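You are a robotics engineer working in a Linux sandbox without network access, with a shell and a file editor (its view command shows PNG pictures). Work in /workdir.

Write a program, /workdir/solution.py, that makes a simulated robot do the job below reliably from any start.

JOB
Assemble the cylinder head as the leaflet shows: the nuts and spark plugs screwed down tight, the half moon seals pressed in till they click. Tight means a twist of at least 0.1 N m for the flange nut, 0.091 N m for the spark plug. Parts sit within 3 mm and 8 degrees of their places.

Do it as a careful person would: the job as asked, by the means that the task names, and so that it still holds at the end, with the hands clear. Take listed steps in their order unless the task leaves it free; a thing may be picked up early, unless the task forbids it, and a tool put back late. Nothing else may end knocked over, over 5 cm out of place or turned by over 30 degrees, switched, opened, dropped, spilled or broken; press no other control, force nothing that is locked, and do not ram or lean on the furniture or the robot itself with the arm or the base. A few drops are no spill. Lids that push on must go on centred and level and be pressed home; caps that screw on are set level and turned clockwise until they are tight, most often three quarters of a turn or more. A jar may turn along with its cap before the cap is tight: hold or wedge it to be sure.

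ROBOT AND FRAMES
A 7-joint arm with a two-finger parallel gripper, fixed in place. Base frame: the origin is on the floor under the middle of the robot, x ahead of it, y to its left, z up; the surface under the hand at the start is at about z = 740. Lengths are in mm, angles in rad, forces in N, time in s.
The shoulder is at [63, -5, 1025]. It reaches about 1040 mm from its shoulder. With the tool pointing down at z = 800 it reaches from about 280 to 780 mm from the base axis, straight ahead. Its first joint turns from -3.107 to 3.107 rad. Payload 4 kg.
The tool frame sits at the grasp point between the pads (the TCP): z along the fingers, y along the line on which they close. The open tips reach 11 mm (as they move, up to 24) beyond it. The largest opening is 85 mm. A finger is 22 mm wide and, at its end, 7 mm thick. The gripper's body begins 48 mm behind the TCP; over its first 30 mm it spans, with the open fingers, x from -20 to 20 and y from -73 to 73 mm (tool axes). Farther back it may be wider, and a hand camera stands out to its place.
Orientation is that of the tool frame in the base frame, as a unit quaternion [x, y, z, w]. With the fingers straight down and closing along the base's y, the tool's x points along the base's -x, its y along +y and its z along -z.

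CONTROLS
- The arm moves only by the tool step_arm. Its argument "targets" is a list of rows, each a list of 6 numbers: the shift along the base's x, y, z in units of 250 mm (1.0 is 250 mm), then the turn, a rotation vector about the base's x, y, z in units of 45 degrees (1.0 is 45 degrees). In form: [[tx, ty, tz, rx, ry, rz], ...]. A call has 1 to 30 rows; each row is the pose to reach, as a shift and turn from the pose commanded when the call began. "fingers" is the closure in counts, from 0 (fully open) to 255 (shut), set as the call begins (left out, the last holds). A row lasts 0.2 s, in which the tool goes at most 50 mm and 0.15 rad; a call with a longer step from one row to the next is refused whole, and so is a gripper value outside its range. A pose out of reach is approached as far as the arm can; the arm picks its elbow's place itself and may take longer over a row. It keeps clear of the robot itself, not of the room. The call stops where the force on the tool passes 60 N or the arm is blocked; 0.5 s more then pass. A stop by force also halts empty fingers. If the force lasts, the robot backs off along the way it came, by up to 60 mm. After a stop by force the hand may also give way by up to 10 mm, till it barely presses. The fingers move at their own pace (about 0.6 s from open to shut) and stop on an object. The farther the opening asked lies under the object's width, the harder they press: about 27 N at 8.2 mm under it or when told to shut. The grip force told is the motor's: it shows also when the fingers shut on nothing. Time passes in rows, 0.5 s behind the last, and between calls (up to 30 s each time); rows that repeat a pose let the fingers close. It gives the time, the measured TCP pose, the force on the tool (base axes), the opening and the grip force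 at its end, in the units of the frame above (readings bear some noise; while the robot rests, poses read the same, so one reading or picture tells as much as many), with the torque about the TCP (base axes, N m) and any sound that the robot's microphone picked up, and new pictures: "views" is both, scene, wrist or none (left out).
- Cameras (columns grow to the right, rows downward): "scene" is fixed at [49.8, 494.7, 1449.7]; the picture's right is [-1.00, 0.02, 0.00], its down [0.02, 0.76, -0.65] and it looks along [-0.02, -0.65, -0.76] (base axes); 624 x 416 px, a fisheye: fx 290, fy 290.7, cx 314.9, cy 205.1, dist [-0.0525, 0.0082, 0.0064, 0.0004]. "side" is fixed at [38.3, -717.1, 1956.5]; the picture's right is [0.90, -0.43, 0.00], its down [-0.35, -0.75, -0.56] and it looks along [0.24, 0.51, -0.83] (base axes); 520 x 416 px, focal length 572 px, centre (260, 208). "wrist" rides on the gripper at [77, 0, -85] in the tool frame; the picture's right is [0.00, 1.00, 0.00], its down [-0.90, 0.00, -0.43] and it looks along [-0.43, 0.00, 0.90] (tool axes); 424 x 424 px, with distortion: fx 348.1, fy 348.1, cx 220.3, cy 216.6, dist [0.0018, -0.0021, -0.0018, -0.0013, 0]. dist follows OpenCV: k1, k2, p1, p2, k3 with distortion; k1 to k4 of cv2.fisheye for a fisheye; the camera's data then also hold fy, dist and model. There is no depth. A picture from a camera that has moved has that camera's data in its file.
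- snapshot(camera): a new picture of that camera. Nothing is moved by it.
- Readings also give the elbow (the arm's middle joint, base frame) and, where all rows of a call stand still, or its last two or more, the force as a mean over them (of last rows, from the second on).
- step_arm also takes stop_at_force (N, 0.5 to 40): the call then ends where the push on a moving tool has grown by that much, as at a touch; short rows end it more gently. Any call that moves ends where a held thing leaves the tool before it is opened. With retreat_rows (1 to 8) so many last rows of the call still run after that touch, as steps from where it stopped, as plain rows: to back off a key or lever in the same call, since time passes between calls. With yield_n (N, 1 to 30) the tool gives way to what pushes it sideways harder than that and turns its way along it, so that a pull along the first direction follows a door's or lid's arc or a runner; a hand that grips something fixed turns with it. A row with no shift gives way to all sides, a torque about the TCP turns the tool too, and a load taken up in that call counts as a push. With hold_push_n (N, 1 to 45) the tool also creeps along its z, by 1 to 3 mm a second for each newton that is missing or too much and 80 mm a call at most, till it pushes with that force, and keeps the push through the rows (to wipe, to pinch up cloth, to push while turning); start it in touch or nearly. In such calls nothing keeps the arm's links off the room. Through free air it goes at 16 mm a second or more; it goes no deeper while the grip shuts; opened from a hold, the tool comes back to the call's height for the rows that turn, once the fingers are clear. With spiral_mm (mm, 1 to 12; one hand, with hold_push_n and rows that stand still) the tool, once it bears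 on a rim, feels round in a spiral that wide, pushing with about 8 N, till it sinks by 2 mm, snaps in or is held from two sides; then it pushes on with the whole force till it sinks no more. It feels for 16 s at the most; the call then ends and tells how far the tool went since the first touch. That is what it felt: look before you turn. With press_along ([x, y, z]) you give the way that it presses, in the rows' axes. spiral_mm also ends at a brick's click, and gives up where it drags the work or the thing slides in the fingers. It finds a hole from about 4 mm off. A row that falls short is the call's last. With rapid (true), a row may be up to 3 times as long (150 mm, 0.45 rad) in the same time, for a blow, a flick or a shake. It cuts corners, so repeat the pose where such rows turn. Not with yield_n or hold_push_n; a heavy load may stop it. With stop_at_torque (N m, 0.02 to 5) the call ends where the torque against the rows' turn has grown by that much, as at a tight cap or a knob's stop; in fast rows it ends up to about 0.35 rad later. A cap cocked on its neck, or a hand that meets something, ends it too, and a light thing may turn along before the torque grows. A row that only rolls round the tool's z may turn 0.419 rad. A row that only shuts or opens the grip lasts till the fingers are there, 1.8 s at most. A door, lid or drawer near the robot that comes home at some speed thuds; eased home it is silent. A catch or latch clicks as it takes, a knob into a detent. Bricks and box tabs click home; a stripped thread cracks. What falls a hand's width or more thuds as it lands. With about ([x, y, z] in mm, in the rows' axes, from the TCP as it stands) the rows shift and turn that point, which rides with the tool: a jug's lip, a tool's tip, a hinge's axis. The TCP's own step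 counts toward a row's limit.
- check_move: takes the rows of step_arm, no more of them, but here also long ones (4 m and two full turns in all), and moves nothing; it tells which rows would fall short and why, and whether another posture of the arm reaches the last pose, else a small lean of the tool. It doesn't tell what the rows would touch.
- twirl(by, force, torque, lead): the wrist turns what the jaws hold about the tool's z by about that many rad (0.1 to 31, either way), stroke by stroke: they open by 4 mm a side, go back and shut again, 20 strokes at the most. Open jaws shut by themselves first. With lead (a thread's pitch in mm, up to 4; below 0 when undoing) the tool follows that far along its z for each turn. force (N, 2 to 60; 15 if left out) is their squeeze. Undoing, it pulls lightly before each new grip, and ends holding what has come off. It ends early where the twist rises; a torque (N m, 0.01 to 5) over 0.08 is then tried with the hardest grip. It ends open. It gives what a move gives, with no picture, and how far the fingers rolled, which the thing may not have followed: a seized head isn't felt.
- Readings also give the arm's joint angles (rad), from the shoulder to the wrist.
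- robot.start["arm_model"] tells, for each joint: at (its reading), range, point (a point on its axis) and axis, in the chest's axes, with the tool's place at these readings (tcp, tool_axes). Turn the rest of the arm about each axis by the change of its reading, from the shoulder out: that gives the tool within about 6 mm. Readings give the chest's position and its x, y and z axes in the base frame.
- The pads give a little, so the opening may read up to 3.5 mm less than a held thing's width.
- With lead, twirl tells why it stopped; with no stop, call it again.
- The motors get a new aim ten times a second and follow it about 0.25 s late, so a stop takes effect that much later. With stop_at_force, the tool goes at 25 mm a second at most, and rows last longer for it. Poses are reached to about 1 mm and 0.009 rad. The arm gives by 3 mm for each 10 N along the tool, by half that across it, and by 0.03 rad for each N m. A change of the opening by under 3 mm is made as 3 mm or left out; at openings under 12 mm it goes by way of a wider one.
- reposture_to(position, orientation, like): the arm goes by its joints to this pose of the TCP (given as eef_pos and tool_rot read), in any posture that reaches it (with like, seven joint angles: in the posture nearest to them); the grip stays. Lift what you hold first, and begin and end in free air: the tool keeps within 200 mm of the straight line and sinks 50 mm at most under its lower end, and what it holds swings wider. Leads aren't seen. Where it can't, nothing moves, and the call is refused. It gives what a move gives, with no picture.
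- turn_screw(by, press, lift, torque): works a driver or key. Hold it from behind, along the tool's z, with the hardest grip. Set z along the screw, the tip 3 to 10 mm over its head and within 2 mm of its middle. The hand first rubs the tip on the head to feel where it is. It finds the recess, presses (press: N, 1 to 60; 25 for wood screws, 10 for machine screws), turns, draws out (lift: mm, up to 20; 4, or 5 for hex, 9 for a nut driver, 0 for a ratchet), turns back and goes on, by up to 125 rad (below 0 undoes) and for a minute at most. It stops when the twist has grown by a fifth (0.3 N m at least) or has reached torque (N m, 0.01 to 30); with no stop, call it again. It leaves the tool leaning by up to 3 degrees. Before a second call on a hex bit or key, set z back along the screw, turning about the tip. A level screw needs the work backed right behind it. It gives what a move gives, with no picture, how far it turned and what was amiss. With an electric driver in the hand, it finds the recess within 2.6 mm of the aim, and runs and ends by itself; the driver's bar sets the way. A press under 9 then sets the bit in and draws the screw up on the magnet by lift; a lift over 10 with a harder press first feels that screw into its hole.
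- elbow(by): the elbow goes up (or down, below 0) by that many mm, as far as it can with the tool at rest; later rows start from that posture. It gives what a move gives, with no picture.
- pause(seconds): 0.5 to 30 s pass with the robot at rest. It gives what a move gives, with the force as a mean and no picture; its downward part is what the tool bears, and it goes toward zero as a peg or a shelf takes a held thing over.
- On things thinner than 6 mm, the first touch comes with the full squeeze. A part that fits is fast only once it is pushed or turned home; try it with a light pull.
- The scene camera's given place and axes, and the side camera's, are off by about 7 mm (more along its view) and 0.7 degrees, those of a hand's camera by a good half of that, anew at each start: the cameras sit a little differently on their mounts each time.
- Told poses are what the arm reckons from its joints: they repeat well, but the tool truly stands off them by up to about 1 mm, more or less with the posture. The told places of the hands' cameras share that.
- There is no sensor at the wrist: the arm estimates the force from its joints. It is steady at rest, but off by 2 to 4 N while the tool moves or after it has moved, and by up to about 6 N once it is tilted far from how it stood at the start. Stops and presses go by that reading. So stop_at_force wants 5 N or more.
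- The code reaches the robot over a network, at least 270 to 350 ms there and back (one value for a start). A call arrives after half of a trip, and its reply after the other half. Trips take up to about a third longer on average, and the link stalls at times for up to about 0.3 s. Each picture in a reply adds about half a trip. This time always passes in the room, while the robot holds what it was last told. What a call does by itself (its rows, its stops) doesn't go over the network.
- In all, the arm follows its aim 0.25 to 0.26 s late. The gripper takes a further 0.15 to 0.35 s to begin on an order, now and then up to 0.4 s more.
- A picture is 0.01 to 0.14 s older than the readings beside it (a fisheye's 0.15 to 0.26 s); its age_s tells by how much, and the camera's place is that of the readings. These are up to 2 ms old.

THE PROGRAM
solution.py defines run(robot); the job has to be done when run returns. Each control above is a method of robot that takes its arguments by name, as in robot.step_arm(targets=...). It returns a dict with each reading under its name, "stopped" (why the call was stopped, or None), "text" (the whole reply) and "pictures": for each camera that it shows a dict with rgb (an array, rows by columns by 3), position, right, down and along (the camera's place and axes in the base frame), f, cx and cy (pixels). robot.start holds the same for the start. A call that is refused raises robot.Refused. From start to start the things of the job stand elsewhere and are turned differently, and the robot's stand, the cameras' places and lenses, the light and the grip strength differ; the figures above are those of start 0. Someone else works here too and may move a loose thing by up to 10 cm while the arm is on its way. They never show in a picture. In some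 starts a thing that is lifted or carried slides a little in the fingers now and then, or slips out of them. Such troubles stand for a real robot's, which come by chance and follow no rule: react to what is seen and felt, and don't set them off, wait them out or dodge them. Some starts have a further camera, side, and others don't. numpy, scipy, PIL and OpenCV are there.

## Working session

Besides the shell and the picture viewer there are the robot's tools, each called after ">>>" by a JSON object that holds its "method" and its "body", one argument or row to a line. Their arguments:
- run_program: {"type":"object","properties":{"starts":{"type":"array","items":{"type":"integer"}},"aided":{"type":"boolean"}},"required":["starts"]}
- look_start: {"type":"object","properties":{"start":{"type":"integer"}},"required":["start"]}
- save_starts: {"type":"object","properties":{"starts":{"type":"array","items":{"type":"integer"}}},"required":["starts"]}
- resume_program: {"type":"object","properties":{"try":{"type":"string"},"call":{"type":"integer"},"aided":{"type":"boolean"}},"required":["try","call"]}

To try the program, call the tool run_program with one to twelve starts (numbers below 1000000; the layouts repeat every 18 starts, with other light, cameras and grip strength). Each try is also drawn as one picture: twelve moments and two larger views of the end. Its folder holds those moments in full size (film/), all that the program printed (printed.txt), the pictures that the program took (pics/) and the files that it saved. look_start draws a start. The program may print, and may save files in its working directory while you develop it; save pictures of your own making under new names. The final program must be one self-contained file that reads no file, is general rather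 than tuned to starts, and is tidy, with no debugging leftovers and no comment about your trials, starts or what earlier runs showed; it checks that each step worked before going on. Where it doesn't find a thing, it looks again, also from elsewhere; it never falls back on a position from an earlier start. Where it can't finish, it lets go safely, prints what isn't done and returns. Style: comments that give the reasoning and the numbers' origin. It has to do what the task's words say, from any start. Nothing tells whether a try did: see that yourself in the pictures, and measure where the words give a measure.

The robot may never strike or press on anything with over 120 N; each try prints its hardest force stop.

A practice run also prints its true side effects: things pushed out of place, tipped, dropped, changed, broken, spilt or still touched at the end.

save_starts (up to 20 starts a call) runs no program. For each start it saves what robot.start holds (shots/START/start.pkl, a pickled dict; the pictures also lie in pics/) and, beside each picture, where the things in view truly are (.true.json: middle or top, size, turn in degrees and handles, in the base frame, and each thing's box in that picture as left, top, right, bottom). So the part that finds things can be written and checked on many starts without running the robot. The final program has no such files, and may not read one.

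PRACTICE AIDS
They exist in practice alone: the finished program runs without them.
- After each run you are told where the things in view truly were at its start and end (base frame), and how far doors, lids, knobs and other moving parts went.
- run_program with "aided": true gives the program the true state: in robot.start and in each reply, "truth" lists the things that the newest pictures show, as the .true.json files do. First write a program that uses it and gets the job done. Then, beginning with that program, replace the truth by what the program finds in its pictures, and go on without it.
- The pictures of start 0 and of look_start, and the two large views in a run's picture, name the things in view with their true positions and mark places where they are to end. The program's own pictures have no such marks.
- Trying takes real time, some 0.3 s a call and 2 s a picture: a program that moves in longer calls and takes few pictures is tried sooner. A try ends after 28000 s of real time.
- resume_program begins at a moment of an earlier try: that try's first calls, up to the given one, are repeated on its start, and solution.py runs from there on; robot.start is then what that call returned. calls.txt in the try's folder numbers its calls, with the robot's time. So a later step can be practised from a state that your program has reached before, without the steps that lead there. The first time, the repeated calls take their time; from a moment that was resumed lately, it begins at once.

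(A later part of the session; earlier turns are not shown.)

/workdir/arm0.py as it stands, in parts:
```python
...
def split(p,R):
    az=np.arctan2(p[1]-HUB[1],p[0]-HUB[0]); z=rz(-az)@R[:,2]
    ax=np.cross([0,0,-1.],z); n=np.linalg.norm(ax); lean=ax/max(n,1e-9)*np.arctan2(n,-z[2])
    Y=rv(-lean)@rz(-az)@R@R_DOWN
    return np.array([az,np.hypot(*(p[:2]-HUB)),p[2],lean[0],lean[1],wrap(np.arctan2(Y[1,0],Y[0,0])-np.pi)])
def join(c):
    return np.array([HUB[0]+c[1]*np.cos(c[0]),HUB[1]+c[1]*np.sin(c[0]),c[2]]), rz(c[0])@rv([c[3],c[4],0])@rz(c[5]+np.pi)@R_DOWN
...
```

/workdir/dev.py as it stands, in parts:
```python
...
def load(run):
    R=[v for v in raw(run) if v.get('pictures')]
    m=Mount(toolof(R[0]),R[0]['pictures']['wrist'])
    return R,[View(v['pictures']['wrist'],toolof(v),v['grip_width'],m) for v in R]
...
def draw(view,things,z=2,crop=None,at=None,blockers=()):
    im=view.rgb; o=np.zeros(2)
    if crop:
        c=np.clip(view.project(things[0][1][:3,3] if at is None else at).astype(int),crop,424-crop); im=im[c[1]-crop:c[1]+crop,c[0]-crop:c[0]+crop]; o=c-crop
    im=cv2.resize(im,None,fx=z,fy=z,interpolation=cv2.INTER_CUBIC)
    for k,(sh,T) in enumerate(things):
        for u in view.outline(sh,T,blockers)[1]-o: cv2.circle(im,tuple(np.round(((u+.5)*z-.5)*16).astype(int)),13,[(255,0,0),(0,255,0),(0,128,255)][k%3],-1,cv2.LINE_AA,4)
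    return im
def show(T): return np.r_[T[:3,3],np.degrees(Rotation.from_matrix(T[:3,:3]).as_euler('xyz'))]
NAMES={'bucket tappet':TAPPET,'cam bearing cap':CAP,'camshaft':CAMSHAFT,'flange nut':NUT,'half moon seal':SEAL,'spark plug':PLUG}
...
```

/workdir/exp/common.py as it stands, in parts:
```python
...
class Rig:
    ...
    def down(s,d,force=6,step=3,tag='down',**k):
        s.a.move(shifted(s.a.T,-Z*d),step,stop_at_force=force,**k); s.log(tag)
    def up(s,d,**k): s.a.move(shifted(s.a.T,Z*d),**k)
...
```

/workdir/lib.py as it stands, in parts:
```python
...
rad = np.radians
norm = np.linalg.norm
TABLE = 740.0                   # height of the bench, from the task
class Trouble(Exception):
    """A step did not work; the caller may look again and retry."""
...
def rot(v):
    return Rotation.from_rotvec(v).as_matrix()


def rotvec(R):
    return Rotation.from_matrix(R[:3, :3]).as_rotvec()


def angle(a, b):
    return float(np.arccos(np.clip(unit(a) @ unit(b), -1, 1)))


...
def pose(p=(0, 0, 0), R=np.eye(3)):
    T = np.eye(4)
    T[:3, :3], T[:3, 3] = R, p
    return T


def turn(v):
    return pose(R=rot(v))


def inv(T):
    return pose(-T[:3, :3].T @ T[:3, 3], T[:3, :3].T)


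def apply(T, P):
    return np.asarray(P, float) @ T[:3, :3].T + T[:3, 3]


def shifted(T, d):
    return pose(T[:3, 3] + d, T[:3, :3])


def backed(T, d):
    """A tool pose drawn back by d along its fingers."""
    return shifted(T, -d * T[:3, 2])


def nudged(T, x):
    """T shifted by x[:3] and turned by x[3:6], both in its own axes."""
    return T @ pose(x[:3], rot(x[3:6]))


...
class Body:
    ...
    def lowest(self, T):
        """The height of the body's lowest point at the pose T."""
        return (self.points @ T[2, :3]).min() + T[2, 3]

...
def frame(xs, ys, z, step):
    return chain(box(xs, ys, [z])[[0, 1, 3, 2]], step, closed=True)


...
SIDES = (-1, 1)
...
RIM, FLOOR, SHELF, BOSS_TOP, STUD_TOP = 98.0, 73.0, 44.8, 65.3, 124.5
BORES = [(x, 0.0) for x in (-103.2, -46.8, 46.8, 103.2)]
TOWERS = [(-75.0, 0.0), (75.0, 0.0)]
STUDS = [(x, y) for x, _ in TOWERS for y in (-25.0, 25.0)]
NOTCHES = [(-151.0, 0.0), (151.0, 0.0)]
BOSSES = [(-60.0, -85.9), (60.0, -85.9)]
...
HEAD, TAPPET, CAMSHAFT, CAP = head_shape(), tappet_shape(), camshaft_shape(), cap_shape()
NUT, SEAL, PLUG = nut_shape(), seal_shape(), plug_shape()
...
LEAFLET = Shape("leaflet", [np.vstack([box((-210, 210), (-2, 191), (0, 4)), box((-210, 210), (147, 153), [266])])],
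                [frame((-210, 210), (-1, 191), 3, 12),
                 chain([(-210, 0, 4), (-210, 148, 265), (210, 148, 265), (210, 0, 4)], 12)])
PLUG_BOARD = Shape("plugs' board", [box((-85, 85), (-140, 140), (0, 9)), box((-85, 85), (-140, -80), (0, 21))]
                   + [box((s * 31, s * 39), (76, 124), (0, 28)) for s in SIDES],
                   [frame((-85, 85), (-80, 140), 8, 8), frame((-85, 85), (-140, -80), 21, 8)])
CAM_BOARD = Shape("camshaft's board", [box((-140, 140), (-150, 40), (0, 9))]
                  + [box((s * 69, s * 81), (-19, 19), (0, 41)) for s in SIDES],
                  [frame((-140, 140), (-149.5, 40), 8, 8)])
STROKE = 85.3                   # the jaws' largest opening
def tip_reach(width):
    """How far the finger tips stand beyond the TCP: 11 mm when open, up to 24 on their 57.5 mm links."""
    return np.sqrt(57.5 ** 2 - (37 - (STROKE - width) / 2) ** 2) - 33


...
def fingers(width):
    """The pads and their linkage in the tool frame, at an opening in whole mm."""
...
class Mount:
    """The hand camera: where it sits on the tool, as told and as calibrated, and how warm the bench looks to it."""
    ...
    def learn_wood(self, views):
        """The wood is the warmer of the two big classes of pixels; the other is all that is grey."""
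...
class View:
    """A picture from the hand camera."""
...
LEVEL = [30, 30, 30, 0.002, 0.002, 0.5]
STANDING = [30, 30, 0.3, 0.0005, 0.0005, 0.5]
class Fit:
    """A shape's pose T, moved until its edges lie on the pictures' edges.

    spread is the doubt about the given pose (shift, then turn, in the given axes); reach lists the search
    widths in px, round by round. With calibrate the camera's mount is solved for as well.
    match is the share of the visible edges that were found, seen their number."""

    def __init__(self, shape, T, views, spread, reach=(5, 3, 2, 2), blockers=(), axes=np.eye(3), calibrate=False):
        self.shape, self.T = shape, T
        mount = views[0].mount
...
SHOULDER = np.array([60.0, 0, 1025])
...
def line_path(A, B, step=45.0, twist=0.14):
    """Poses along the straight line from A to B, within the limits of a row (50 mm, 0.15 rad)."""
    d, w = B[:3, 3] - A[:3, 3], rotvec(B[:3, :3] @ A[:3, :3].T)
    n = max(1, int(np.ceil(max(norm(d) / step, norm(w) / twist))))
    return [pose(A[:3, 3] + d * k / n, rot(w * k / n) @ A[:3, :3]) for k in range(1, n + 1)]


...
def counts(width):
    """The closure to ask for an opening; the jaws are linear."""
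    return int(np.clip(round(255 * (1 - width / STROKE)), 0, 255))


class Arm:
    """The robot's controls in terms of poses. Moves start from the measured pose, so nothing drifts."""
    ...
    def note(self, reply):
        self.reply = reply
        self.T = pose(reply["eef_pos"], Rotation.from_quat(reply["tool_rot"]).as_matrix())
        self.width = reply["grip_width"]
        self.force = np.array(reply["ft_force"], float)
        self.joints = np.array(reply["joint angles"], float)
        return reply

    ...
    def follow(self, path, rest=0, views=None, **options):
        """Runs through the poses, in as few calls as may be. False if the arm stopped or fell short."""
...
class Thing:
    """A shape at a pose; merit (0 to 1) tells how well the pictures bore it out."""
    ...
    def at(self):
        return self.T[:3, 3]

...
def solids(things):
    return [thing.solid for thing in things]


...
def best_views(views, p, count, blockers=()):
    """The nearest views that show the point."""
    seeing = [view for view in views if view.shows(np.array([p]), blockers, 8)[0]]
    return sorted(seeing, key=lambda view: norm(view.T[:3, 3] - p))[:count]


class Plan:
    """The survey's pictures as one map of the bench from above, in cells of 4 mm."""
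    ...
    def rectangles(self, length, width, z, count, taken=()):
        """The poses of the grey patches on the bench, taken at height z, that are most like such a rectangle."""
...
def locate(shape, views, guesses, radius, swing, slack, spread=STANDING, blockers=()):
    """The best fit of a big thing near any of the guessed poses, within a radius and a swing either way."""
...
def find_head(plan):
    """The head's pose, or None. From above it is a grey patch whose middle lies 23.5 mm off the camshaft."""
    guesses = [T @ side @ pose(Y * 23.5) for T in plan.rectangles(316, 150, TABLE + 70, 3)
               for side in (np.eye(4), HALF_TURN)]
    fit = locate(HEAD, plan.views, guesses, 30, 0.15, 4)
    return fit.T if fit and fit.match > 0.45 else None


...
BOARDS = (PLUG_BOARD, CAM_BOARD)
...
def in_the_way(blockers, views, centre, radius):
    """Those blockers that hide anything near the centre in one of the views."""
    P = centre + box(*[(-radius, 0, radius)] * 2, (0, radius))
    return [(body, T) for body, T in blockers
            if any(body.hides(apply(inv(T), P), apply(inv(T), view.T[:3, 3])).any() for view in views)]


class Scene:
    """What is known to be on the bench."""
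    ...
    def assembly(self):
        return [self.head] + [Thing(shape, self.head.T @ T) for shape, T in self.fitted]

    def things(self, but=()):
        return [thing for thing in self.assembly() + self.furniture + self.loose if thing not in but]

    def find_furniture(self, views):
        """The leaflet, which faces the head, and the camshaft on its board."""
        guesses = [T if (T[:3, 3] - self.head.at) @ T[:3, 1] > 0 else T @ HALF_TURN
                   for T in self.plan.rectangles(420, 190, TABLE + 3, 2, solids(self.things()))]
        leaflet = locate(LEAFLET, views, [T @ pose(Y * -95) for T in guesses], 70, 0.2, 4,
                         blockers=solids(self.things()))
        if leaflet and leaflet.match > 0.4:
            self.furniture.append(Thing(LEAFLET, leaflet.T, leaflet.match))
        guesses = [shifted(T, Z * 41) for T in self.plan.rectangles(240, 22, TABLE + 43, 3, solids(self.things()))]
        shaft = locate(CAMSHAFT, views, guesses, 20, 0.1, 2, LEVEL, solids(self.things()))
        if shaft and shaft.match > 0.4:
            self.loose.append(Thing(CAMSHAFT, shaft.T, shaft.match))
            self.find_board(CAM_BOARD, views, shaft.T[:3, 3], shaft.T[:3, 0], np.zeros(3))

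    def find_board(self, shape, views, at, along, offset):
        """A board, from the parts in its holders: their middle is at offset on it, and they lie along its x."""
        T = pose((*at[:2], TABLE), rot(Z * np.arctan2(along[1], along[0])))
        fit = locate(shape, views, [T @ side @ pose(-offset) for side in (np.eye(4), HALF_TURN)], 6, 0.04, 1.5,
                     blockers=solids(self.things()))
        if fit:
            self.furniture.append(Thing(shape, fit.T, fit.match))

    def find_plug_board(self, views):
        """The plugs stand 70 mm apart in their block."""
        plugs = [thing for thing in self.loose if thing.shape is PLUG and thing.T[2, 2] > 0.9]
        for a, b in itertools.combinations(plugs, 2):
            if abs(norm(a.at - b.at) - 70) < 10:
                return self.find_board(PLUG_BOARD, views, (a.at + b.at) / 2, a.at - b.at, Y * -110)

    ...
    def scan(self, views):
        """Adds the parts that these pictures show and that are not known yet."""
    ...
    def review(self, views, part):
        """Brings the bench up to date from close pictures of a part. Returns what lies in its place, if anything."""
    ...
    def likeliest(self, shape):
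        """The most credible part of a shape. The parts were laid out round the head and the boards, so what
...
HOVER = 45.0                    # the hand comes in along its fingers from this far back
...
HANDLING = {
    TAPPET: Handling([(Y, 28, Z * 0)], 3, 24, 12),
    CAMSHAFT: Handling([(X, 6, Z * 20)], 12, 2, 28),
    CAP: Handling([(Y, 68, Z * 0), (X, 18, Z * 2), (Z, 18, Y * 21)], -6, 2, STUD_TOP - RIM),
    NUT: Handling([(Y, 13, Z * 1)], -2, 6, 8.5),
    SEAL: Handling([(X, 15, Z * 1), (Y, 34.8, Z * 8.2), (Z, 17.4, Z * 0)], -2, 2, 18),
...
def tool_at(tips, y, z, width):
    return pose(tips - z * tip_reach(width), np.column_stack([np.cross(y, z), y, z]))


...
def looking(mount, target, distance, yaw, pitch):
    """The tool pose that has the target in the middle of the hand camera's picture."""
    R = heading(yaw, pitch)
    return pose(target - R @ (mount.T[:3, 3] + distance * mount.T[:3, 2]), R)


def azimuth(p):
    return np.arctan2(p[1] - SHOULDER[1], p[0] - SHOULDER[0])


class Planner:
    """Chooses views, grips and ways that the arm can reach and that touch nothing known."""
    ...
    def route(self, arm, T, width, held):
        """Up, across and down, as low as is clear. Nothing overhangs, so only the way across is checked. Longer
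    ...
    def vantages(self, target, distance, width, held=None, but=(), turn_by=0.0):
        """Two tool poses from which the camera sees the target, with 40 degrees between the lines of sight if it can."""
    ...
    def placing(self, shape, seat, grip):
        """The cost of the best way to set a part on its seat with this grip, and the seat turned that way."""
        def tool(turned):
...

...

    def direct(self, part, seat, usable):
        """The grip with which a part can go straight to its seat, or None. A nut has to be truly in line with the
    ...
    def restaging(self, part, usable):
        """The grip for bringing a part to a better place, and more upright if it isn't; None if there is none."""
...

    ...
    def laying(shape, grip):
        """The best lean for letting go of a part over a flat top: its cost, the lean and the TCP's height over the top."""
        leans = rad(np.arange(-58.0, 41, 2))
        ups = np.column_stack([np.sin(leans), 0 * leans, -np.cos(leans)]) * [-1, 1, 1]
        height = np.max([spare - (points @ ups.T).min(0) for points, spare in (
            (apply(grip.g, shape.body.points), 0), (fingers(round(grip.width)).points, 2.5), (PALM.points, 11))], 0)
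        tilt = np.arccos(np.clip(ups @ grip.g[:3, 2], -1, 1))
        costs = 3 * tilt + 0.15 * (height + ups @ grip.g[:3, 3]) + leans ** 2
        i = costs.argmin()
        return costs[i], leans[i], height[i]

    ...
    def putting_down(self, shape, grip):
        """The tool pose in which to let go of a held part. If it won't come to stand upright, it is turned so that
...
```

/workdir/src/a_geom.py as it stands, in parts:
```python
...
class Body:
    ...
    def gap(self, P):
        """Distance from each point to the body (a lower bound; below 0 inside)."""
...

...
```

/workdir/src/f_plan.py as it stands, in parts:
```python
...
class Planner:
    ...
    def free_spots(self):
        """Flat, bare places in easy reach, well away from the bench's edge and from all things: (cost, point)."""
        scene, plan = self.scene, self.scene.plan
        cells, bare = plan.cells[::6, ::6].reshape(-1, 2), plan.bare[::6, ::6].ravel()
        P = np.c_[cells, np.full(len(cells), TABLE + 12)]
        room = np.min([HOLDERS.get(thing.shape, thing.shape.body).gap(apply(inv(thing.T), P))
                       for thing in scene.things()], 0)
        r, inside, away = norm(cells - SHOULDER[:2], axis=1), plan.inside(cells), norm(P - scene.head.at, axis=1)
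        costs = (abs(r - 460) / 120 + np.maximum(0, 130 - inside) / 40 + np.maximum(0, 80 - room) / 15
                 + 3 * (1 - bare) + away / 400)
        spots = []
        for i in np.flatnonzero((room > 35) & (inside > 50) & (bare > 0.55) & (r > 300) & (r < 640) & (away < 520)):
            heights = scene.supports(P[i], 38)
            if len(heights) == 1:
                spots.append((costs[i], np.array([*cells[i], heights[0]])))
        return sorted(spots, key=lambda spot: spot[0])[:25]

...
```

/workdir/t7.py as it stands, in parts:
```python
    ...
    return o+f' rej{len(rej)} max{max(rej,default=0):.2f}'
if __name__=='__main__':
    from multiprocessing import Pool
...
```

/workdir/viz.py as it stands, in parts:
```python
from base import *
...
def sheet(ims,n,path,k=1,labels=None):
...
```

```bash
cd /workdir && python - <<'E'
s=open('src/f_plan.py').read()
s=s.replace("ups = np.column_stack([np.sin(leans), 0 * leans, -np.cos(leans)]) * [-1, 1, 1]","ups = -np.column_stack([np.sin(leans), 0 * leans, np.cos(leans)])       # the vertical, in tool axes")
open('src/f_plan.py','w').write(s)
E
cat > src/g_job.py <<'E'
# ---------------------------------------------------------------- the job

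# The leaflet's steps: each part and its seat in the head's frame.
STEPS = ([(TAPPET, pose((*p, FLOOR))) for p in BORES] + [(CAMSHAFT, pose(Z * RIM))]
         + [(CAP, pose((*p, RIM + 9))) for p in TOWERS] + [(NUT, pose((*p, RIM + 23.5))) for p in STUDS]
         + [(SEAL, pose((*p, RIM - 8.7))) for p in NOTCHES] + [(PLUG, pose((*p, BOSS_TOP + 21.5))) for p in BOSSES])
# Half as much again as the task asks, for the doubt in the arm's torque reading; the plug's ceramic slips at 0.2.
TORQUE = {NUT: 0.15, PLUG: 0.135}
LEAD = 1.25                     # the pitch of both threads
TRIES = 10
STILL = [[0.0] * 6]


class Job:
    def __init__(self, robot):
        self.robot, self.arm = robot, Arm(robot)
        self.mount = Mount(self.arm.T, robot.start["pictures"]["wrist"])
        self.scene = self.planner = None
        self.held = self.grip = None        # the part in the jaws (in the tool frame) and how it was gripped
        self.as_seen = None                 # where the camera saw that part once it was gripped
        self.failed = []                    # tool poses in which a grip went wrong

    # ------------------------------------------------------------ moving and looking

    def drive(self, path, **options):
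        """Follows a path. Only a move that is meant to end at a touch may stop early."""
        done = self.arm.follow(path, **options)
        self.check_hold()
        if not done and "stop_at_force" not in options:
            raise Trouble(f"the arm stopped: {self.arm.reply['stopped'] or 'out of reach'}")
        return done

    def check_hold(self):
        """Empty jaws go on shutting to the width they were asked for."""
        if self.held and self.arm.width < squeeze(self.grip) + 1.5:
            name, self.held = self.held.shape.name, None
            raise Trouble(f"the {name} is not in the jaws")

    def slide(self, T, step=25.0, **options):
        return self.drive(line_path(self.arm.T, T, step), **options)

    def settle(self, T):
        """Goes to T and corrects once or twice for what the joints fell short."""
        for _ in range(3):
            self.slide(T, rest=1)
            if norm(self.arm.T[:3, 3] - T[:3, 3]) < 0.3:
                break

    def go(self, T, opening=None, **options):
        """Goes to T by a free way, setting the jaws on the way."""
        if opening is not None:
            options["fingers"] = counts(opening)
        self.drive(self.planner.route(self.arm, T, max(self.arm.width, opening or 0), self.held), **options)

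    def jaws(self, width, **options):
        self.arm.note(self.robot.step_arm(targets=STILL, fingers=counts(width), **options))

    def picture(self):
        if "wrist" not in (self.arm.reply.get("pictures") or {}):
            self.arm.note(self.robot.step_arm(targets=STILL, views="wrist"))
        return View(self.arm.reply["pictures"]["wrist"], self.arm.T, self.arm.width, self.mount)

    def look(self, target, distance, but=(), turn_by=0.0):
        """Two pictures of a point from different sides."""
        opening = None if self.held else STROKE
        poses = self.planner.vantages(target, distance, opening or self.arm.width, self.held, but, turn_by)
        views = []
        for T in sorted(poses, key=lambda T: norm(rotvec(inv(self.arm.T) @ T))):
            self.go(T, opening, views="wrist")
            views.append(self.picture())
        return views

    def look_from_above(self, target, distance, yaw, pitch, over=TABLE + 320):
        """A picture from a height that clears all that stands on the bench; the leaflet is 266 mm tall."""
        legs = self.arm.legs(looking(self.mount, target, distance, yaw, pitch), over, 44)
        self.drive([P for leg in legs for P in leg], rest=1, views="wrist", fingers=0)
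        return self.picture()

    def sweep(self, azimuths, radius, distance, pitch):
        """Pictures of a ring of the bench round the robot, beginning at the nearer end."""
        if abs(azimuths[0] - self.arm.joints[0]) > abs(azimuths[-1] - self.arm.joints[0]):
            azimuths = azimuths[::-1]
        return [self.look_from_above(np.array([*SHOULDER[:2], TABLE]) + radius * rot(Z * a)[:, 0], distance, a + np.pi, pitch)
                for a in azimuths]

    def survey(self):
        """Maps the bench: a near ring of pictures, a far ring round the head, and four of the head from different
        sides, which also tell how the camera truly sits on the hand."""
        views = self.sweep(rad([90, 54, 18, -18, -54, -90]), 370, 450, rad(-10))
        self.mount.learn_wood(views)
        head = find_head(Plan(views))
        if head is None:
            views += self.sweep(rad([-70, -42, -14, 14, 42, 70]), 600, 440, rad(-20))
            head = find_head(Plan(views))
        if head is None:
            raise Trouble("the cylinder head is not in sight")
        views += self.sweep(azimuth(head[:3, 3]) + rad([-56, -28, 0, 28, 56]), 670, 440, rad(-24))
        for _ in range(3):
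            bearing = azimuth(head[:3, 3])
            left = np.sign(head[:3, 0] @ rot(Z * bearing)[:, 1])
            close = [self.look_from_above(apply(head, (x * left, -20, 85)), 290, bearing + rad(180 + yaw), rad(pitch), 0)
                     for x, yaw, pitch in ((60, 100, 0), (70, 0, -18), (-70, 0, 8), (-60, -100, 0))]
            fit = Fit(HEAD, head, close, STANDING, (10, 7, 5, 3, 2, 2, 2), calibrate=True)
            if fit.match > 0.45:
                break
            self.mount.T = self.mount.told
            head = self.seek_head(head)
        else:
            raise Trouble("the cylinder head could not be measured")
        self.scene = Scene(Plan(views), Thing(HEAD, fit.T))
        self.planner = Planner(self.scene, self.mount)
        self.scene.find_furniture(views)
        self.scene.scan(views + close)
        self.scene.find_plug_board(views + close)

    def seek_head(self, head):
        """Finds the head again after it has been moved, by up to 100 mm."""
        views = [self.look_from_above(head[:3, 3] + Z * 60, 420, azimuth(head[:3, 3]) + rad(yaw), rad(-10))
                 for yaw in (130, 230)]
        fit = locate(HEAD, views, [head], 130, 0.8, 4)
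        if not fit or fit.match < 0.35:
            raise Trouble("the cylinder head is lost")
        return fit.T

    def measure_head(self, seat, blockers=()):
        """Two pictures of a seat. The head's pose is brought up to date from them."""
        scene = self.scene
        for _ in range(2):
            views = self.look(apply(scene.head.T, seat[:3, 3] + Z * 15), 240)
            fits = []
            for view_set in (views, views[:1], views[1:]):
                hidden = solids(scene.assembly()[1:]) + list(blockers)
                fits.append(Fit(HEAD, fits[0].T if fits else scene.head.T, view_set, STANDING if not fits else [1e-3] * 3 + [1e-5] * 3,
                                (2,) if fits else (10, 6, 4, 2, 2), hidden))
            if min(fit.match for fit in fits) > 0.35:
                scene.head.T = fits[0].T
                return views
            if self.held:
                self.put_down()
            scene.head.T = self.seek_head(scene.head.T)
        raise Trouble("the cylinder head could not be measured")

    # ------------------------------------------------------------ getting a part

    def find(self, shape):
        """A part of this shape, measured from close by, and the pictures of it."""
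        scene, searches = self.scene, 0
        for _ in range(12):
            part = scene.likeliest(shape)
            if part is None:
                if searches == 2:
                    break
                self.search_bench(searches)
                searches += 1
                continue
            views = self.look(part.at, 170 + shape.body.radius, [part])
            found = scene.review(views, part)
            if found and found.shape is shape:
                return found, views
            if not found:
                self.search_near(part.at, shape)
        raise Trouble(f"no {shape.name} is to be found")

    def search_near(self, at, shape):
        """Looks for a part that has been moved or has fallen."""
        views = self.look(np.array([*at[:2], TABLE + 10]), 340, turn_by=rad(15))
        if shape is CAMSHAFT:
            self.scene.find_camshaft(views)
        self.scene.scan(views)

    def search_bench(self, round_number):
        """Looks over the whole bench again, from other places than before."""
        bearing = azimuth(self.scene.head.at) + rad(10 * round_number - 5)
        views = (self.sweep(bearing + rad([-60, -30, 0, 30, 60]), 360, 400, rad(-20 + 15 * round_number))
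                 + self.sweep(bearing + rad([-48, -24, 0, 24, 48]), 620, 400, rad(-15 - 20 * round_number)))
        if len(self.scene.fitted) < 5 and not self.scene.likeliest(CAMSHAFT):
            self.scene.find_camshaft(views)
        self.scene.scan(views)

    def fetch(self, shape, seat):
        """Ends with a part in the jaws, held so that it can go on its seat. A part that is out of easy reach,
        hemmed in or lying wrong is first put down elsewhere, upright, in up to three steps."""
        for _ in range(4):
            part, views = self.find(shape)

            def usable(grip):
                T = part.T @ inv(grip.g)
                return not any(norm(T[:3, 3] - F[:3, 3]) < 8 and norm(rotvec(inv(F) @ T)) < 0.3 for F in self.failed)

            grip = self.planner.direct(part, seat, usable)
            if grip:
                return self.pick(part, grip, views)
            grip = self.planner.restaging(part, usable)
            if not grip:
                part.merit, self.failed = 0, []
                raise Trouble(f"a {shape.name} lies where the hand can't get at it")
            self.pick(part, grip, views)
            self.put_down()
        raise Trouble(f"a {shape.name} won't stand upright")

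    def pick(self, part, grip, views):
        shape = part.shape
        self.go(backed(part.T @ inv(grip.g), HOVER), grip.opening, views="wrist")
        view, blockers = self.picture(), solids(self.scene.things([part]))
        blockers = in_the_way(blockers, views + [view], part.at, shape.body.radius)
        check = Fit(shape, part.T, [view], [3, 3, 0.3, 0.01, 0.01, 0.1], (6, 4, 2, 2), blockers)
        if check.match < 0.25 or norm(check.T[:3, 3] - part.at) > 2.5:
            raise Trouble(f"the {shape.name} is no longer where it was")
        T = part.T @ inv(grip.g)
        self.settle(backed(T, 25))
        self.slide(T, 5, stop_at_force=8)
        if norm(self.arm.T[:3, 3] - T[:3, 3]) > 2.5:
            self.failed.append(T)
            raise Trouble(f"the fingers met something on the way to the {shape.name}")
        self.settle(T)
        self.jaws(squeeze(grip), views="wrist")
        # The pads give by up to 3.5 mm; a nut may be caught by its flange or its corners.
        if not max(grip.width - 4.5, squeeze(grip) + 1.5) < self.arm.width < grip.width + (4.5 if shape is NUT else 2):
            self.failed.append(T)
            self.jaws(grip.opening)
            raise Trouble(f"the jaws did not shut on the {shape.name} as they should")
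        # The jaws centre the part and square it up.
        g = inv(self.arm.T) @ part.T
        self.held, self.grip = Thing(shape, pose((g[0, 3], grip.g[1, 3], g[2, 3]), grip.g[:3, :3])), grip
        self.scene.loose.remove(part)
        self.as_seen = self.in_hand(self.held.T, [np.zeros(6)])
        self.slide(shifted(self.arm.T, Z * 30), 10)

    def in_hand(self, g, slips):
        """Where the camera sees the held part in the tool frame; it is sought at g and after each of the slips."""
        view = self.picture()
        fits = [Fit(self.held.shape, view.tool @ nudged(np.eye(4), slip) @ g, [view], [2, 0.5, 2, 0.01, 0.1, 0.01],
                    (8, 5, 3, 2, 2), axes=view.tool[:3, :3]) for slip in slips]
        best = max(fits, key=lambda fit: fit.match + 0.08 * (fit is fits[0]))
        return Thing(self.held.shape, inv(view.tool) @ best.T, best.match)

    def put_down(self):
        """Lays the held part on a free spot."""
        T = self.planner.putting_down(self.held.shape, self.grip._replace(g=self.held.T))
        if T is None:
            raise Trouble(f"there is no room to put the {self.held.shape.name} down")
        self.go(shifted(T, Z * 25))
        self.slide(shifted(T, -Z * 0.5), 4, stop_at_force=7)
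        part = Thing(self.held.shape, self.arm.T @ self.held.T, 2)
        self.release()
        self.scene.loose.append(part)

    def release(self):
        self.held = None
        self.jaws(self.grip.opening)
        self.slide(backed(self.arm.T, HOVER), 15)

    # ------------------------------------------------------------ fitting a part

    def set_in(self, seat):
        """Carries the held part to its seat and lowers it till it bears."""
        shape, scene = self.held.shape, self.scene
        entry = HANDLING[shape].entry
        _, seat = self.planner.placing(shape, seat, self.grip)
        if seat is None:
            raise Trouble(f"the hand can't get to the {shape.name}'s place")

        def tool(rise):
            return shifted(scene.head.T @ seat @ inv(self.held.T), Z * rise)

        self.go(tool(entry + 25), views="wrist")
        view = self.picture()
        hidden = solids(scene.assembly()[1:]) + [(shape.body, view.tool @ self.held.T)]
        check = Fit(HEAD, scene.head.T, [view], STANDING, (8, 5, 3, 2), hidden)
        if check.match < 0.3 or norm(apply(check.T, seat[:3, 3]) - apply(scene.head.T, seat[:3, 3])) > 2:
            self.measure_head(seat)
            self.go(tool(entry + 25), views="wrist")
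        seen = self.in_hand(self.as_seen.T, [np.r_[x, 0, z, 0, 0, 0] for x, z in ((0, 0), (0, 4), (0, 8), (-4, 0), (4, 0))])
        self.slip = seen.T @ inv(self.as_seen.T)
        self.settle(tool(entry + 4))
        goal = {NUT: entry - 3, PLUG: 3}.get(shape, -2)
        self.slide(tool(goal), 3, stop_at_force=9 if shape is CAMSHAFT else 6)
        if shape in (TAPPET, CAP, PLUG) and self.arm.T[2, 3] > tool(entry - 3)[2, 3]:
            self.arm.note(self.robot.step_arm(targets=STILL * 3, hold_push_n=10, spiral_mm=3,
                                              press_along=[0, 0, -1]))
            self.check_hold()
        if shape is SEAL:
            self.slide(tool(-2), 2, stop_at_force=15)
        rise = self.arm.T[2, 3] - tool(0)[2, 3]
        if rise > {NUT: entry + 2.5, PLUG: entry - 3, SEAL: 8}.get(shape, 3):
            self.slide(tool(entry + 25), 10)
            raise Trouble(f"the {shape.name} stopped {rise:.0f} mm above its seat")

    def tighten(self, shape, seat):
        """Screws a nut or a plug down till the twist rises. One call turns it by about three turns, and the longer
        thread has seven."""
        self.held = None
        for _ in range(6):
            self.arm.note(self.robot.twirl(by=31, torque=TORQUE[shape], lead=LEAD))
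            if self.arm.reply["stopped"]:
                break
        tight = "torque asked" in (self.arm.reply["stopped"] or "")
        self.slide(backed(self.arm.T, HOVER), 15)
        return tight

    def press(self, seat):
        """Presses a seal home with the shut fingers."""
        H = self.scene.head.T
        T = min((tool_at(apply(H @ seat, Z * 8.7), side * H[:3, 0], -Z, 0) for side in SIDES), key=strain)
        self.go(backed(T, 20), 0)
        self.slide(backed(T, -12), 2, stop_at_force=32)
        self.slide(backed(T, HOVER), 15)
        return True

    def examine(self, shape, seat):
        """The pose (in the head's frame) of the part that is on a seat, or None if there is none."""
        scene = self.scene
        views = self.measure_head(seat, [(shape.body, scene.head.T @ seat)])
        blockers = solids(scene.assembly())
        turns = rad([0, 15, 30, 45]) if shape in TORQUE else [0]
        fit = max((Fit(shape, scene.head.T @ shifted(seat, Z * rise) @ turn(Z * yaw), views, [1, 1, 4, 0.05, 0.05, 0.2],
                       (5, 3, 2, 2), blockers) for rise in (0, 4, 8) for yaw in turns), key=lambda fit: fit.match)
        return inv(scene.head.T) @ fit.T if fit.match > 0.25 else None

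    def install(self, shape, seat):
        for _ in range(TRIES):
            try:
                if not self.held:
                    self.fetch(shape, seat)
                self.set_in(seat)
                firm = True
                if shape in TORQUE:
                    firm = self.tighten(shape, seat)
                else:
                    self.release()
                if shape is SEAL:
                    firm = self.press(seat)
                found = self.examine(shape, seat)
                if firm and found is not None and norm(found[:3, 3] - seat[:3, 3]) < 2.5:
                    self.scene.fitted.append((shape, found))
                    return
                print(f"the {shape.name} is not home")
                self.scene.fitted.append((shape, seat))
                return
            except Trouble as trouble:
                print(trouble)
                self.recover()
        raise Trouble(f"a {shape.name} could not be fitted")

    def recover(self):
        """Draws the hand back, and lays down what it holds so that the next try begins afresh."""
        try:
            self.slide(backed(self.arm.T, 30), 15)
            if self.held:
                self.put_down()
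        except Trouble as trouble:
            print(trouble)

    def assemble(self):
        self.survey()
        for shape, seat in STEPS:
            self.install(shape, seat)

    def withdraw(self):
        self.arm.follow(line_path(self.arm.T, shifted(self.arm.T, Z * max(1, TABLE + 300 - self.arm.T[2, 3]))))


def squeeze(grip):
    """The opening to ask for: 8.2 mm under a part's width gives the full force."""
    return max(0, grip.width - 12)


E
cat > src/z_run.py <<'E'
def run(robot):
    job = Job(robot)
    try:
        job.assemble()
    except (Trouble, robot.Refused) as trouble:
        print(f"Not finished: {trouble}")
    job.withdraw()
E
python - <<'E'
s=open('/workdir/src/e_scene.py').read()
old=s[s.index("        guesses = [shifted(T, Z * 41)"):s.index("    def find_board")]
new='''        shaft = self.find_camshaft(views)
        if shaft:
            self.find_board(CAM_BOARD, views, shaft.at, shaft.T[:3, 0], np.zeros(3))

    def find_camshaft(self, views):
        plan = self.plan if views is self.plan.views else Plan(views)
        guesses = [shifted(T, Z * 41) for T in plan.rectangles(240, 22, TABLE + 43, 3, solids(self.things()))]
        fit = locate(CAMSHAFT, views, guesses, 20, 0.1, 2, LEVEL, solids(self.things()))
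        if fit and fit.match > 0.4:
            self.loose.append(Thing(CAMSHAFT, fit.T, fit.match))
            return self.loose[-1]

'''
s=s.replace(old,new)
open('/workdir/src/e_scene.py','w').write(s)
E
cat > exp/trace.py <<'E'

# ---- development tracing
import pickle as _pk, builtins as _b, traceback as _tb, time as _time, sys as _sys
np.set_printoptions(precision=2,suppress=True,linewidth=220)
_S=dict(n=0,job=None,clock=0,truth={})
_STD=('clock','eef_pos','tool_rot','ft_force','ft_torque','grip_width','gripper_force','joint angles','elbow',"joints allow a turn about the tool's z of",'chest position','chest axes')
_NAMES={'bucket tappet':TAPPET,'cam bearing cap':CAP,'camshaft':CAMSHAFT,'flange nut':NUT,'half moon seal':SEAL,'spark plug':PLUG,'cylinder head':HEAD}
def _log(*a):
    with open('log.txt','a') as f: _b.print(*a,file=f)
def print(*a):
    _log('!!',*a); _b.print(f"{_S['clock']:.0f}s #{_S['n']}",*a)
def _show(T): return np.r_[T[:3,3],np.degrees(Rotation.from_matrix(T[:3,:3]).as_euler('xyz'))].round(1)
def _true(shape,p):
    L=[t for t in _S.get('last',[]) if _NAMES.get(t['name']) is shape]
    if not L: return ''
    t=min(L,key=lambda t:norm(t['centre']-p)); return f"TRUE d={(np.array(t['centre'])-p).round(1)} yaw {t['yaw']} tilt {t['tilt']}"
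class _Proxy:
    def __init__(s,r): s.r=r; s.start=r.start; s.Refused=r.Refused
    def __getattr__(s,name):
        def call(**k):
            rep=getattr(s.r,name)(**k); _S['n']+=1; _S['clock']=rep['clock']; j=_S['job']
            f=_sys._getframe(1); who=[]
            while f:
                if f.f_code.co_name not in('follow','drive','slide','call','wrapped','run','assemble','install','<listcomp>','_run','<module>') and 'self' in f.f_locals and isinstance(f.f_locals['self'],Job): who.append(f.f_code.co_name)
                f=f.f_back
            extra=[l.split('; the commanded')[0] for l in rep['text'].split('\n') if l.split(':')[0] not in _STD and 'picture' not in l]
            T=pose(rep['eef_pos'],Rotation.from_quat(rep['tool_rot']).as_matrix()); tip=T[:3,3]+tip_reach(rep['grip_width'])*T[:3,2]
            H=j.scene.head.T if j and j.scene else np.eye(4)
            _log(f"#{_S['n']} {rep['clock']:.0f}s {'<'.join(who[:3])} {name if name!='step_arm' else len(k['targets'])}",{a:b for a,b in k.items() if a not in('targets','views')} or '',apply(inv(H),tip).round(1),'F',(rep['ft_force']@H[:3,:3]).round(1),'w',rep['grip_width'],'PIC' if rep.get('pictures') else '',*[e[:230] for e in extra])
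            if rep.get('pictures'):
                _S['last']=rep.get('truth',[])
                _pk.dump(dict(rep,tag='<'.join(who[:3]),n=_S['n'],mount=j.mount.T,wood=j.mount.wood,held=j.held and (j.held.shape.name,j.held.T),things=[(t.shape.name,t.T,t.merit) for t in j.scene.things()] if j.scene else []),open(f"v{_S['n']:04d}.pkl",'wb'))
            return rep
        return call
def _wrap(cls,name,after):
    f=getattr(cls,name)
    def wrapped(self,*a,**k):
        t=_time.process_time(); r=f(self,*a,**k); _log(f'   {name} ({_time.process_time()-t:.1f}s cpu):',*after(self,a,r)); return r
    setattr(cls,name,wrapped)
def _thing(t): return f'{t.shape.name} {_show(t.T)} m{t.merit:.2f} {_true(t.shape,t.at)}' if t else 'None'
_wrap(Job,'survey',lambda s,a,r:[_show(inv(s.mount.told)@s.mount.T)]+['\n      '+_thing(t) for t in s.scene.things()]+[_pk.dump((s.scene.plan.edges,s.scene.plan.bare),open('plan.pkl','wb')) or ''])
_wrap(Scene,'review',lambda s,a,r:['was',_thing(a[1]),'\n       now',_thing(r)])
_wrap(Scene,'scan',lambda s,a,r:[_thing(t) for t in r])
_wrap(Planner,'direct',lambda s,a,r:[r and (_show(r.g),r.opening)])
_wrap(Planner,'restaging',lambda s,a,r:[r and (_show(r.g),r.opening,r.cost,np.array(s.laying(a[0].shape,r)))])
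_wrap(Planner,'putting_down',lambda s,a,r:[r is not None and _show(r)])
_wrap(Job,'in_hand',lambda s,a,r:[_show(pose(r.at-s.held.at,r.T[:3,:3]@s.held.T[:3,:3].T)),f'm{r.merit:.2f}',_true(r.shape,apply(s.arm.T,s.held.at))])
_wrap(Job,'measure_head',lambda s,a,r:[_show(s.scene.head.T),_true(HEAD,apply(s.scene.head.T,[0,-23.5,62.5]))])
_wrap(Job,'examine',lambda s,a,r:[a[0].name,r is not None and _show(inv(a[1])@r),_true(a[0],apply(s.scene.head.T,a[1][:3,3]))])
_Fit=Fit.__init__
def _fit(self,shape,T,views,*a,**k):
    _Fit(self,shape,T,views,*a,**k); who=_sys._getframe(1).f_code.co_name
    if who in _LOUD: _log(f'      fit {who} {shape.name} n{len(views)} d={_show(inv(T)@self.T)} m{self.match:.2f} seen{self.seen}')
_LOUD=('pick','set_in','measure_head','survey','check_head')
Fit.__init__=_fit
_init=Job.__init__
def _jinit(self,robot): _S['job']=self; _init(self,robot)
Job.__init__=_jinit
_run=run
def run(robot):
    try: _run(_Proxy(robot))
    except Exception: print(_tb.format_exc()[-900:])
    print('end')
E
cat > build.py <<'E'
import sys,glob
lib=''.join(open(f).read() for f in sorted(glob.glob('/workdir/src/[a-y]_*.py')))
open('/workdir/lib.py','w').write(lib)
open('/workdir/solution.py','w').write(lib+open('/workdir/src/z_run.py').read()+''.join(open(f).read() for f in sys.argv[1:]))
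E
python build.py exp/trace.py && cat > t9.py <<'E'
# offline: head finder on ring 1 only, and planner on the true layouts
from dev import *
import sys
SH={s.name:s for s in (LEAFLET,PLUG_BOARD,CAM_BOARD)}
def one(s):
    V,H,tr=survey(s); m=V[0].mount; cal=m.T; m.T=m.told; m.learn_wood(V[1:7]); h=find_head(Plan(V[1:7])); m.T=cal
    o=f'{s} head {None if h is None else show(inv(H)@h)[[0,1,5]].round(0)} '
    sc=Scene(Plan(V[1:12]),Thing(HEAD,H)); sc.find_furniture(sc.plan.views); sc.scan(V[1:]); sc.find_plug_board(V[1:])
    pickle.dump(([(t.shape.name,t.T,t.merit) for t in sc.furniture],[(t.shape.name,t.T,t.merit) for t in sc.loose]),open(f'tmp/sc{s}.pkl','wb'))
    pl=Planner(sc,m); t0=time.time()
    for shape,seat in STEPS:
        p=sc.likeliest(shape)
        if p is None: o+=f'\n  none {shape.name}'; continue
        t=min(tr,key=lambda t:norm(t['centre']-p.at))
        if norm(t['centre']-p.at)>16 or NAMES.get(t['name']) is not shape: o+=f'\n  FALSE {shape.name} {p.at} {p.merit:.2f}'
        elif t['tilt']<3: p.T=pose(t['centre'],rot(Z*rad(t['yaw'])))
        try: pl.vantages(p.at,170+shape.body.radius,85,None,[p])
        except Trouble as e: o+=f'\n  {e}'
        g=pl.direct(p,seat,lambda g:True)
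        if not g:
            g=pl.restaging(p,lambda g:True); T=g and pl.putting_down(shape,g)
            o+=f"\n  restage {shape.name} r{np.hypot(p.at[0]-60,p.at[1]):.0f} tilt{np.degrees(angle(p.T[:3,2],Z)):.0f}/{t['tilt']} "+(f"w{g.width} lean{np.degrees(angle((p.T@inv(g.g))[:3,2],-Z)):.0f} c{g.cost:.1f} lay{np.degrees(pl.laying(shape,g)[1]):.0f} "+(f"-> tilt{np.degrees(angle((T@g.g)[:3,2],Z)):.0f} low{shape.body.lowest(T@g.g):.0f} {apply(inv(H),(T@g.g)[:3,3]).round()}" if T is not None else 'NOSPOT') if g else 'NOGRIP')
        sc.loose.remove(p); sc.fitted.append((shape,seat))
    return o+f'\n  cpu {time.time()-t0:.0f}'
if __name__=='__main__':
    from multiprocessing import Pool
    cv2.setNumThreads(1)
    for o in Pool(2).imap(one,[int(a) for a in sys.argv[1:]] or range(18)): print(o,flush=True)
E
OMP_NUM_THREADS=1 OPENBLAS_NUM_THREADS=1 python t9.py
```

```text
0 head [ 1. -0.  0.] 
  restage half moon seal r512 tilt89/90 w34.8 lean22 c1.4 lay-58 -> tilt9 low740 [ -97. -181.   10.]
  cpu 1
1 head [-4.  4. -1.] 
  restage bearing cap r821 tilt12/12 w68 lean25 c1.5 lay-20 -> tilt0 low740 [-459.   70.    9.]
  restage flange nut r749 tilt0/0 w13 lean11 c1.0 lay-10 -> tilt1 low740 [-459.   70.    5.]
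  restage flange nut r798 tilt0/0 w13 lean22 c1.3 lay-22 -> tilt0 low740 [-459.   70.    5.]
  restage flange nut r727 tilt4/96 w13 lean11 c1.2 lay-10 -> tilt1 low740 [-459.   70.    5.]
  restage half moon seal r582 tilt0/0 w15 lean0 c0.8 lay0 -> tilt0 low740 [-459.   70.    8.]
  FALSE half moon seal [727.33 475.51 747.48] 0.47
  restage half moon seal r819 tilt165/0 NOGRIP
  cpu 2
2 head [3. 0. 0.] 
  restage flange nut r723 tilt0/0 w13 lean11 c1.0 lay-10 -> tilt1 low740 [ -56. -172.    6.]
  restage flange nut r737 tilt0/0 w13 lean11 c1.0 lay-10 -> tilt1 low740 [ -56. -172.    6.]
  restage half moon seal r798 tilt0/0 w15 lean22 c0.8 lay-22 -> tilt0 low740 [ -56. -172.    9.]
  cpu 1
3 head [ 1. -4.  0.] 
  restage flange nut r487 tilt0/0 w13 lean11 c1.0 lay10 -> tilt1 low740 [ 46. 123.   6.]
  restage half moon seal r413 tilt34/29 w15 lean11 c0.9 lay40 -> tilt5 low749 [315. -37.  18.]
  cpu 2
4 head [-1. -5.  0.] 
  restage bearing cap r413 tilt93/90 w68 lean22 c1.2 lay-58 -> tilt13 low743 [464. -92.  13.]
  restage flange nut r811 tilt0/0 w13 lean22 c1.3 lay-22 -> tilt0 low749 [-307.  170.   15.]
  restage half moon seal r717 tilt36/35 w15 lean4 c1.7 lay-36 -> tilt0 low749 [-318.  138.   18.]
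  cpu 2
5 head [ 4.  2. -1.] 
  restage half moon seal r531 tilt175/180 w15 lean11 c1.2 lay-58 -> tilt106 low740 [-413.   50.   20.]
  restage half moon seal r281 tilt0/0 w34.8 lean11 c0.5 lay10 -> tilt1 low740 [-404.  -21.    9.]
  cpu 2
6 head [ 4. -2. -0.] 
  restage bearing cap r788 tilt9/9 w18 lean13 c0.8 lay-16 -> tilt0 low740 [  88. -181.    9.]
  restage bearing cap r748 tilt0/0 w18 lean11 c0.5 lay-10 -> tilt1 low740 [  88. -181.   10.]
  restage half moon seal r769 tilt0/0 w15 lean11 c0.6 lay-10 -> tilt1 low740 [ 122. -181.    9.]
  none half moon seal
  cpu 2
7 head [-1. -1.  0.] 
  restage bearing cap r740 tilt0/0 w18 lean11 c0.5 lay-10 -> tilt1 low740 [464.   0.  10.]
  restage half moon seal r557 tilt24/22 w34.8 lean40 c3.5 lay-32 -> tilt1 low740 [ 403. -114.    9.]
  restage half moon seal r598 tilt0/0 w34.8 lean0 c0.5 lay0 -> tilt0 low740 [464.   0.   9.]
  cpu 2
8 head [-1.  4. -0.] 
  restage flange nut r726 tilt0/0 w13 lean11 c1.0 lay-10 -> tilt1 low740 [136. 138.   6.]
  restage flange nut r430 tilt0/0 w13 lean11 c1.0 lay10 -> tilt1 low740 [136. 138.   6.]
  restage flange nut r748 tilt0/0 w13 lean11 c1.0 lay-10 -> tilt1 low740 [136. 138.   6.]
  cpu 1
9 head [1. 1. 0.] 
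  restage bearing cap r251 tilt0/0 NOGRIP
  restage flange nut r344 tilt0/0 w13 lean11 c1.0 lay10 -> tilt1 low749 [351. -94.  15.]
  restage half moon seal r513 tilt0/0 w15 lean33 c1.2 lay-32 -> tilt1 low749 [355.   1.  18.]
  restage half moon seal r391 tilt22/19 w34.8 lean38 c2.8 lay40 -> tilt0 low749 [351. -94.  18.]
  cpu 5
10 head [-0.  2. -0.] 
  restage bearing cap r485 tilt0/0 w68 lean11 c0.8 lay10 -> tilt1 low740 [-467.  -99.    9.]
  restage bearing cap r835 tilt87/90 w68 lean33 c1.1 lay-58 -> tilt62 low740 [ 61. 140.  12.]
  cpu 2
11 head [-1. -4. -0.] 
  restage bearing cap r345 tilt0/0 w18 lean0 c0.5 lay0 -> tilt0 low749 [350. -56.  18.]
  restage flange nut r631 tilt0/0 w13 lean11 c1.0 lay-10 -> tilt1 low749 [350. -56.  14.]
  restage half moon seal r492 tilt56/53 w15 lean12 c1.0 lay40 -> tilt27 low749 [350. -90.  18.]
  cpu 6
12 head [-3.  0.  0.] 
  restage bearing cap r525 tilt0/0 w18 lean0 c0.5 lay0 -> tilt0 low749 [-279.  -16.   18.]
  restage flange nut r594 tilt0/0 w13 lean22 c1.3 lay22 -> tilt0 low749 [-279.  -16.   14.]
  restage half moon seal r725 tilt31/29 w15 lean11 c0.9 lay-42 -> tilt0 low750 [349.  65.  18.]
  cpu 2
13 head [-3.  2.  0.] 
  restage half moon seal r554 tilt10/8 w34.8 lean10 c0.8 lay2 -> tilt1 low749 [-277.   -1.   18.]
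  restage half moon seal r475 tilt0/0 w34.8 lean11 c0.8 lay10 -> tilt1 low749 [-277.   -1.   18.]
  cpu 2
14 head [ 1. -1.  0.] 
  restage bearing cap r739 tilt0/0 w18 lean11 c0.5 lay-10 -> tilt1 low740 [ 439. -152.    9.]
  restage flange nut r408 tilt47/45 w13 lean14 c2.5 lay40 -> tilt17 low740 [ 439. -152.    8.]
  restage half moon seal r605 tilt0/0 w34.8 lean0 c0.8 lay0 -> tilt0 low749 [ 320. -145.   18.]
  cpu 2
15 head [-3. -8. -0.] 
  restage bearing cap r616 tilt90/90 w68 lean11 c0.9 lay-58 -> tilt21 low740 [-442.  -11.   12.]
  restage flange nut r818 tilt0/0 w13 lean22 c1.3 lay-22 -> tilt0 low749 [339. -18.  14.]
  cpu 1
16 head [-3. -1.  0.] 
  restage bearing cap r862 tilt0/0 w18 lean33 c1.4 lay-32 -> tilt1 low740 [-507.  -92.   10.]
  restage flange nut r726 tilt0/0 w13 lean11 c1.0 lay-10 -> tilt1 low749 [-302.  -28.   15.]
  restage flange nut r654 tilt0/0 NOGRIP
  restage half moon seal r596 tilt0/0 w34.8 lean0 c0.5 lay0 -> tilt0 low749 [-302.  -28.   18.]
  cpu 2
17 head [2. 4. 0.] 
  restage bearing cap r746 tilt0/0 w68 lean11 c0.7 lay-10 -> tilt1 low740 [-489.   83.    9.]
  restage flange nut r734 tilt0/0 w13 lean11 c1.0 lay-10 -> tilt1 low740 [-143.  131.    6.]
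  restage half moon seal r414 tilt90/90 w34.8 lean33 c1.5 lay-50 -> tilt7 low740 [-218.  287.   10.]
  cpu 5
```

```bash
cd /workdir && python - <<'E'
s=open('/workdir/src/f_plan.py').read()
s=s.replace('''        costs = (abs(r - 460) / 120 + np.maximum(0, 130 - inside) / 40 + np.maximum(0, 80 - room) / 15
                 + 3 * (1 - bare) + away / 400)''','''        costs = (np.maximum(0, abs(r - 470) - 70) / 60 + np.maximum(0, 110 - inside) / 40
                 + np.maximum(0, 70 - room) / 15 + 2 * (1 - bare) + (away / 300) ** 2)''')
open('/workdir/src/f_plan.py','w').write(s)
E
python build.py exp/trace.py; cat > t10.py <<'E'
from dev import *
SH={s.name:s for s in (LEAFLET,PLUG_BOARD,CAM_BOARD,*NAMES.values())}
def scene(s):
    V,H,tr=survey(s); m=V[0].mount; m.learn_wood(V[1:7]); sc=Scene(Plan(V[1:12]),Thing(HEAD,H))
    F,L=pickle.load(open(f'tmp/sc{s}.pkl','rb')); sc.furniture=[Thing(SH[n],T,k) for n,T,k in F]; sc.loose=[Thing(SH[n],T,k) for n,T,k in L]
    return sc,V,tr
if __name__=='__main__':
  ims=[]
  for s,sh,r in((9,CAP,251),(16,NUT,654),(5,SEAL,281),(11,CAP,345),(7,SEAL,598),(13,SEAL,475),(14,SEAL,605),(1,SEAL,582)):
    sc,V,tr=scene(s); p=min((t for t in sc.loose if t.shape is sh),key=lambda t:abs(np.hypot(t.at[0]-60,t.at[1])-r))
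    t=min(tr,key=lambda t:norm(t['centre']-p.at))
    print(s,show(p.T),t['centre'],t['yaw'],[(k.shape.name,apply(inv(k.T),p.at).round(),k.shape.body.gap(apply(inv(k.T),[p.at])).round()) for k in sc.things([p]) if k.shape.body.gap(apply(inv(k.T),[p.at]))<45])
    v=best_views(V[1:],p.at,1)[0]; ims.append(draw(v,[(k.shape,k.T) for k in sc.things() if k.shape in BOARDS]+[(sh,p.T)],3,70,p.at))
  sheet(ims,4,'tmp/a.png',1)
E
python t10.py
```

```text
9 [306.77  46.06 747.92  -0.22  -3.44 126.85] [307.0, 45.0, 749.0] -53.0 []
16 [626.79 326.33 745.51   1.25   0.31  30.51] [626.0, 327.0, 745.0] -56.0 [('cylinder head', array([49., 91.,  6.]), array([35.])), ('leaflet', array([ 86., -40.,   6.]), array([38.]))]
5 [216.72 233.7  747.86   1.38   0.31  -0.48] [216.0, 234.0, 749.0] 180.0 [("plugs' board", array([ -24., -183.,    8.]), array([43.]))]
11 [290.62 256.17 748.41   0.52  -0.38 141.15] [290.0, 257.0, 749.0] -39.0 []
7 [602.31 254.51 747.56  -1.77  -0.26  15.05] [601.0, 254.0, 749.0] -164.0 [("plugs' board", array([-92., 151.,   8.]), array([11.]))]
13 [513.47 142.39 746.54  -0.69  -0.98  22.9 ] [514.0, 141.0, 749.0] -157.0 [('cylinder head', array([-193.,   70.,    7.]), array([35.])), ("plugs' board", array([104.,  82.,   7.]), array([19.]))]
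14 [ 61.2  606.99 759.39   9.82   3.16  29.56] [61.0, 605.0, 758.0] -147.0 [("plugs' board", array([-81., -65.,  20.]), array([11.])), ('tappet', array([-54.,  -3.,  -5.]), array([40.]))]
1 [634.1   98.8  757.23   1.43  -0.75  30.53] [634.0, 98.0, 758.0] 31.0 [("plugs' board", array([12., 84., 17.]), array([8.])), ('tappet', array([40., 43., -4.]), array([44.]))]
```

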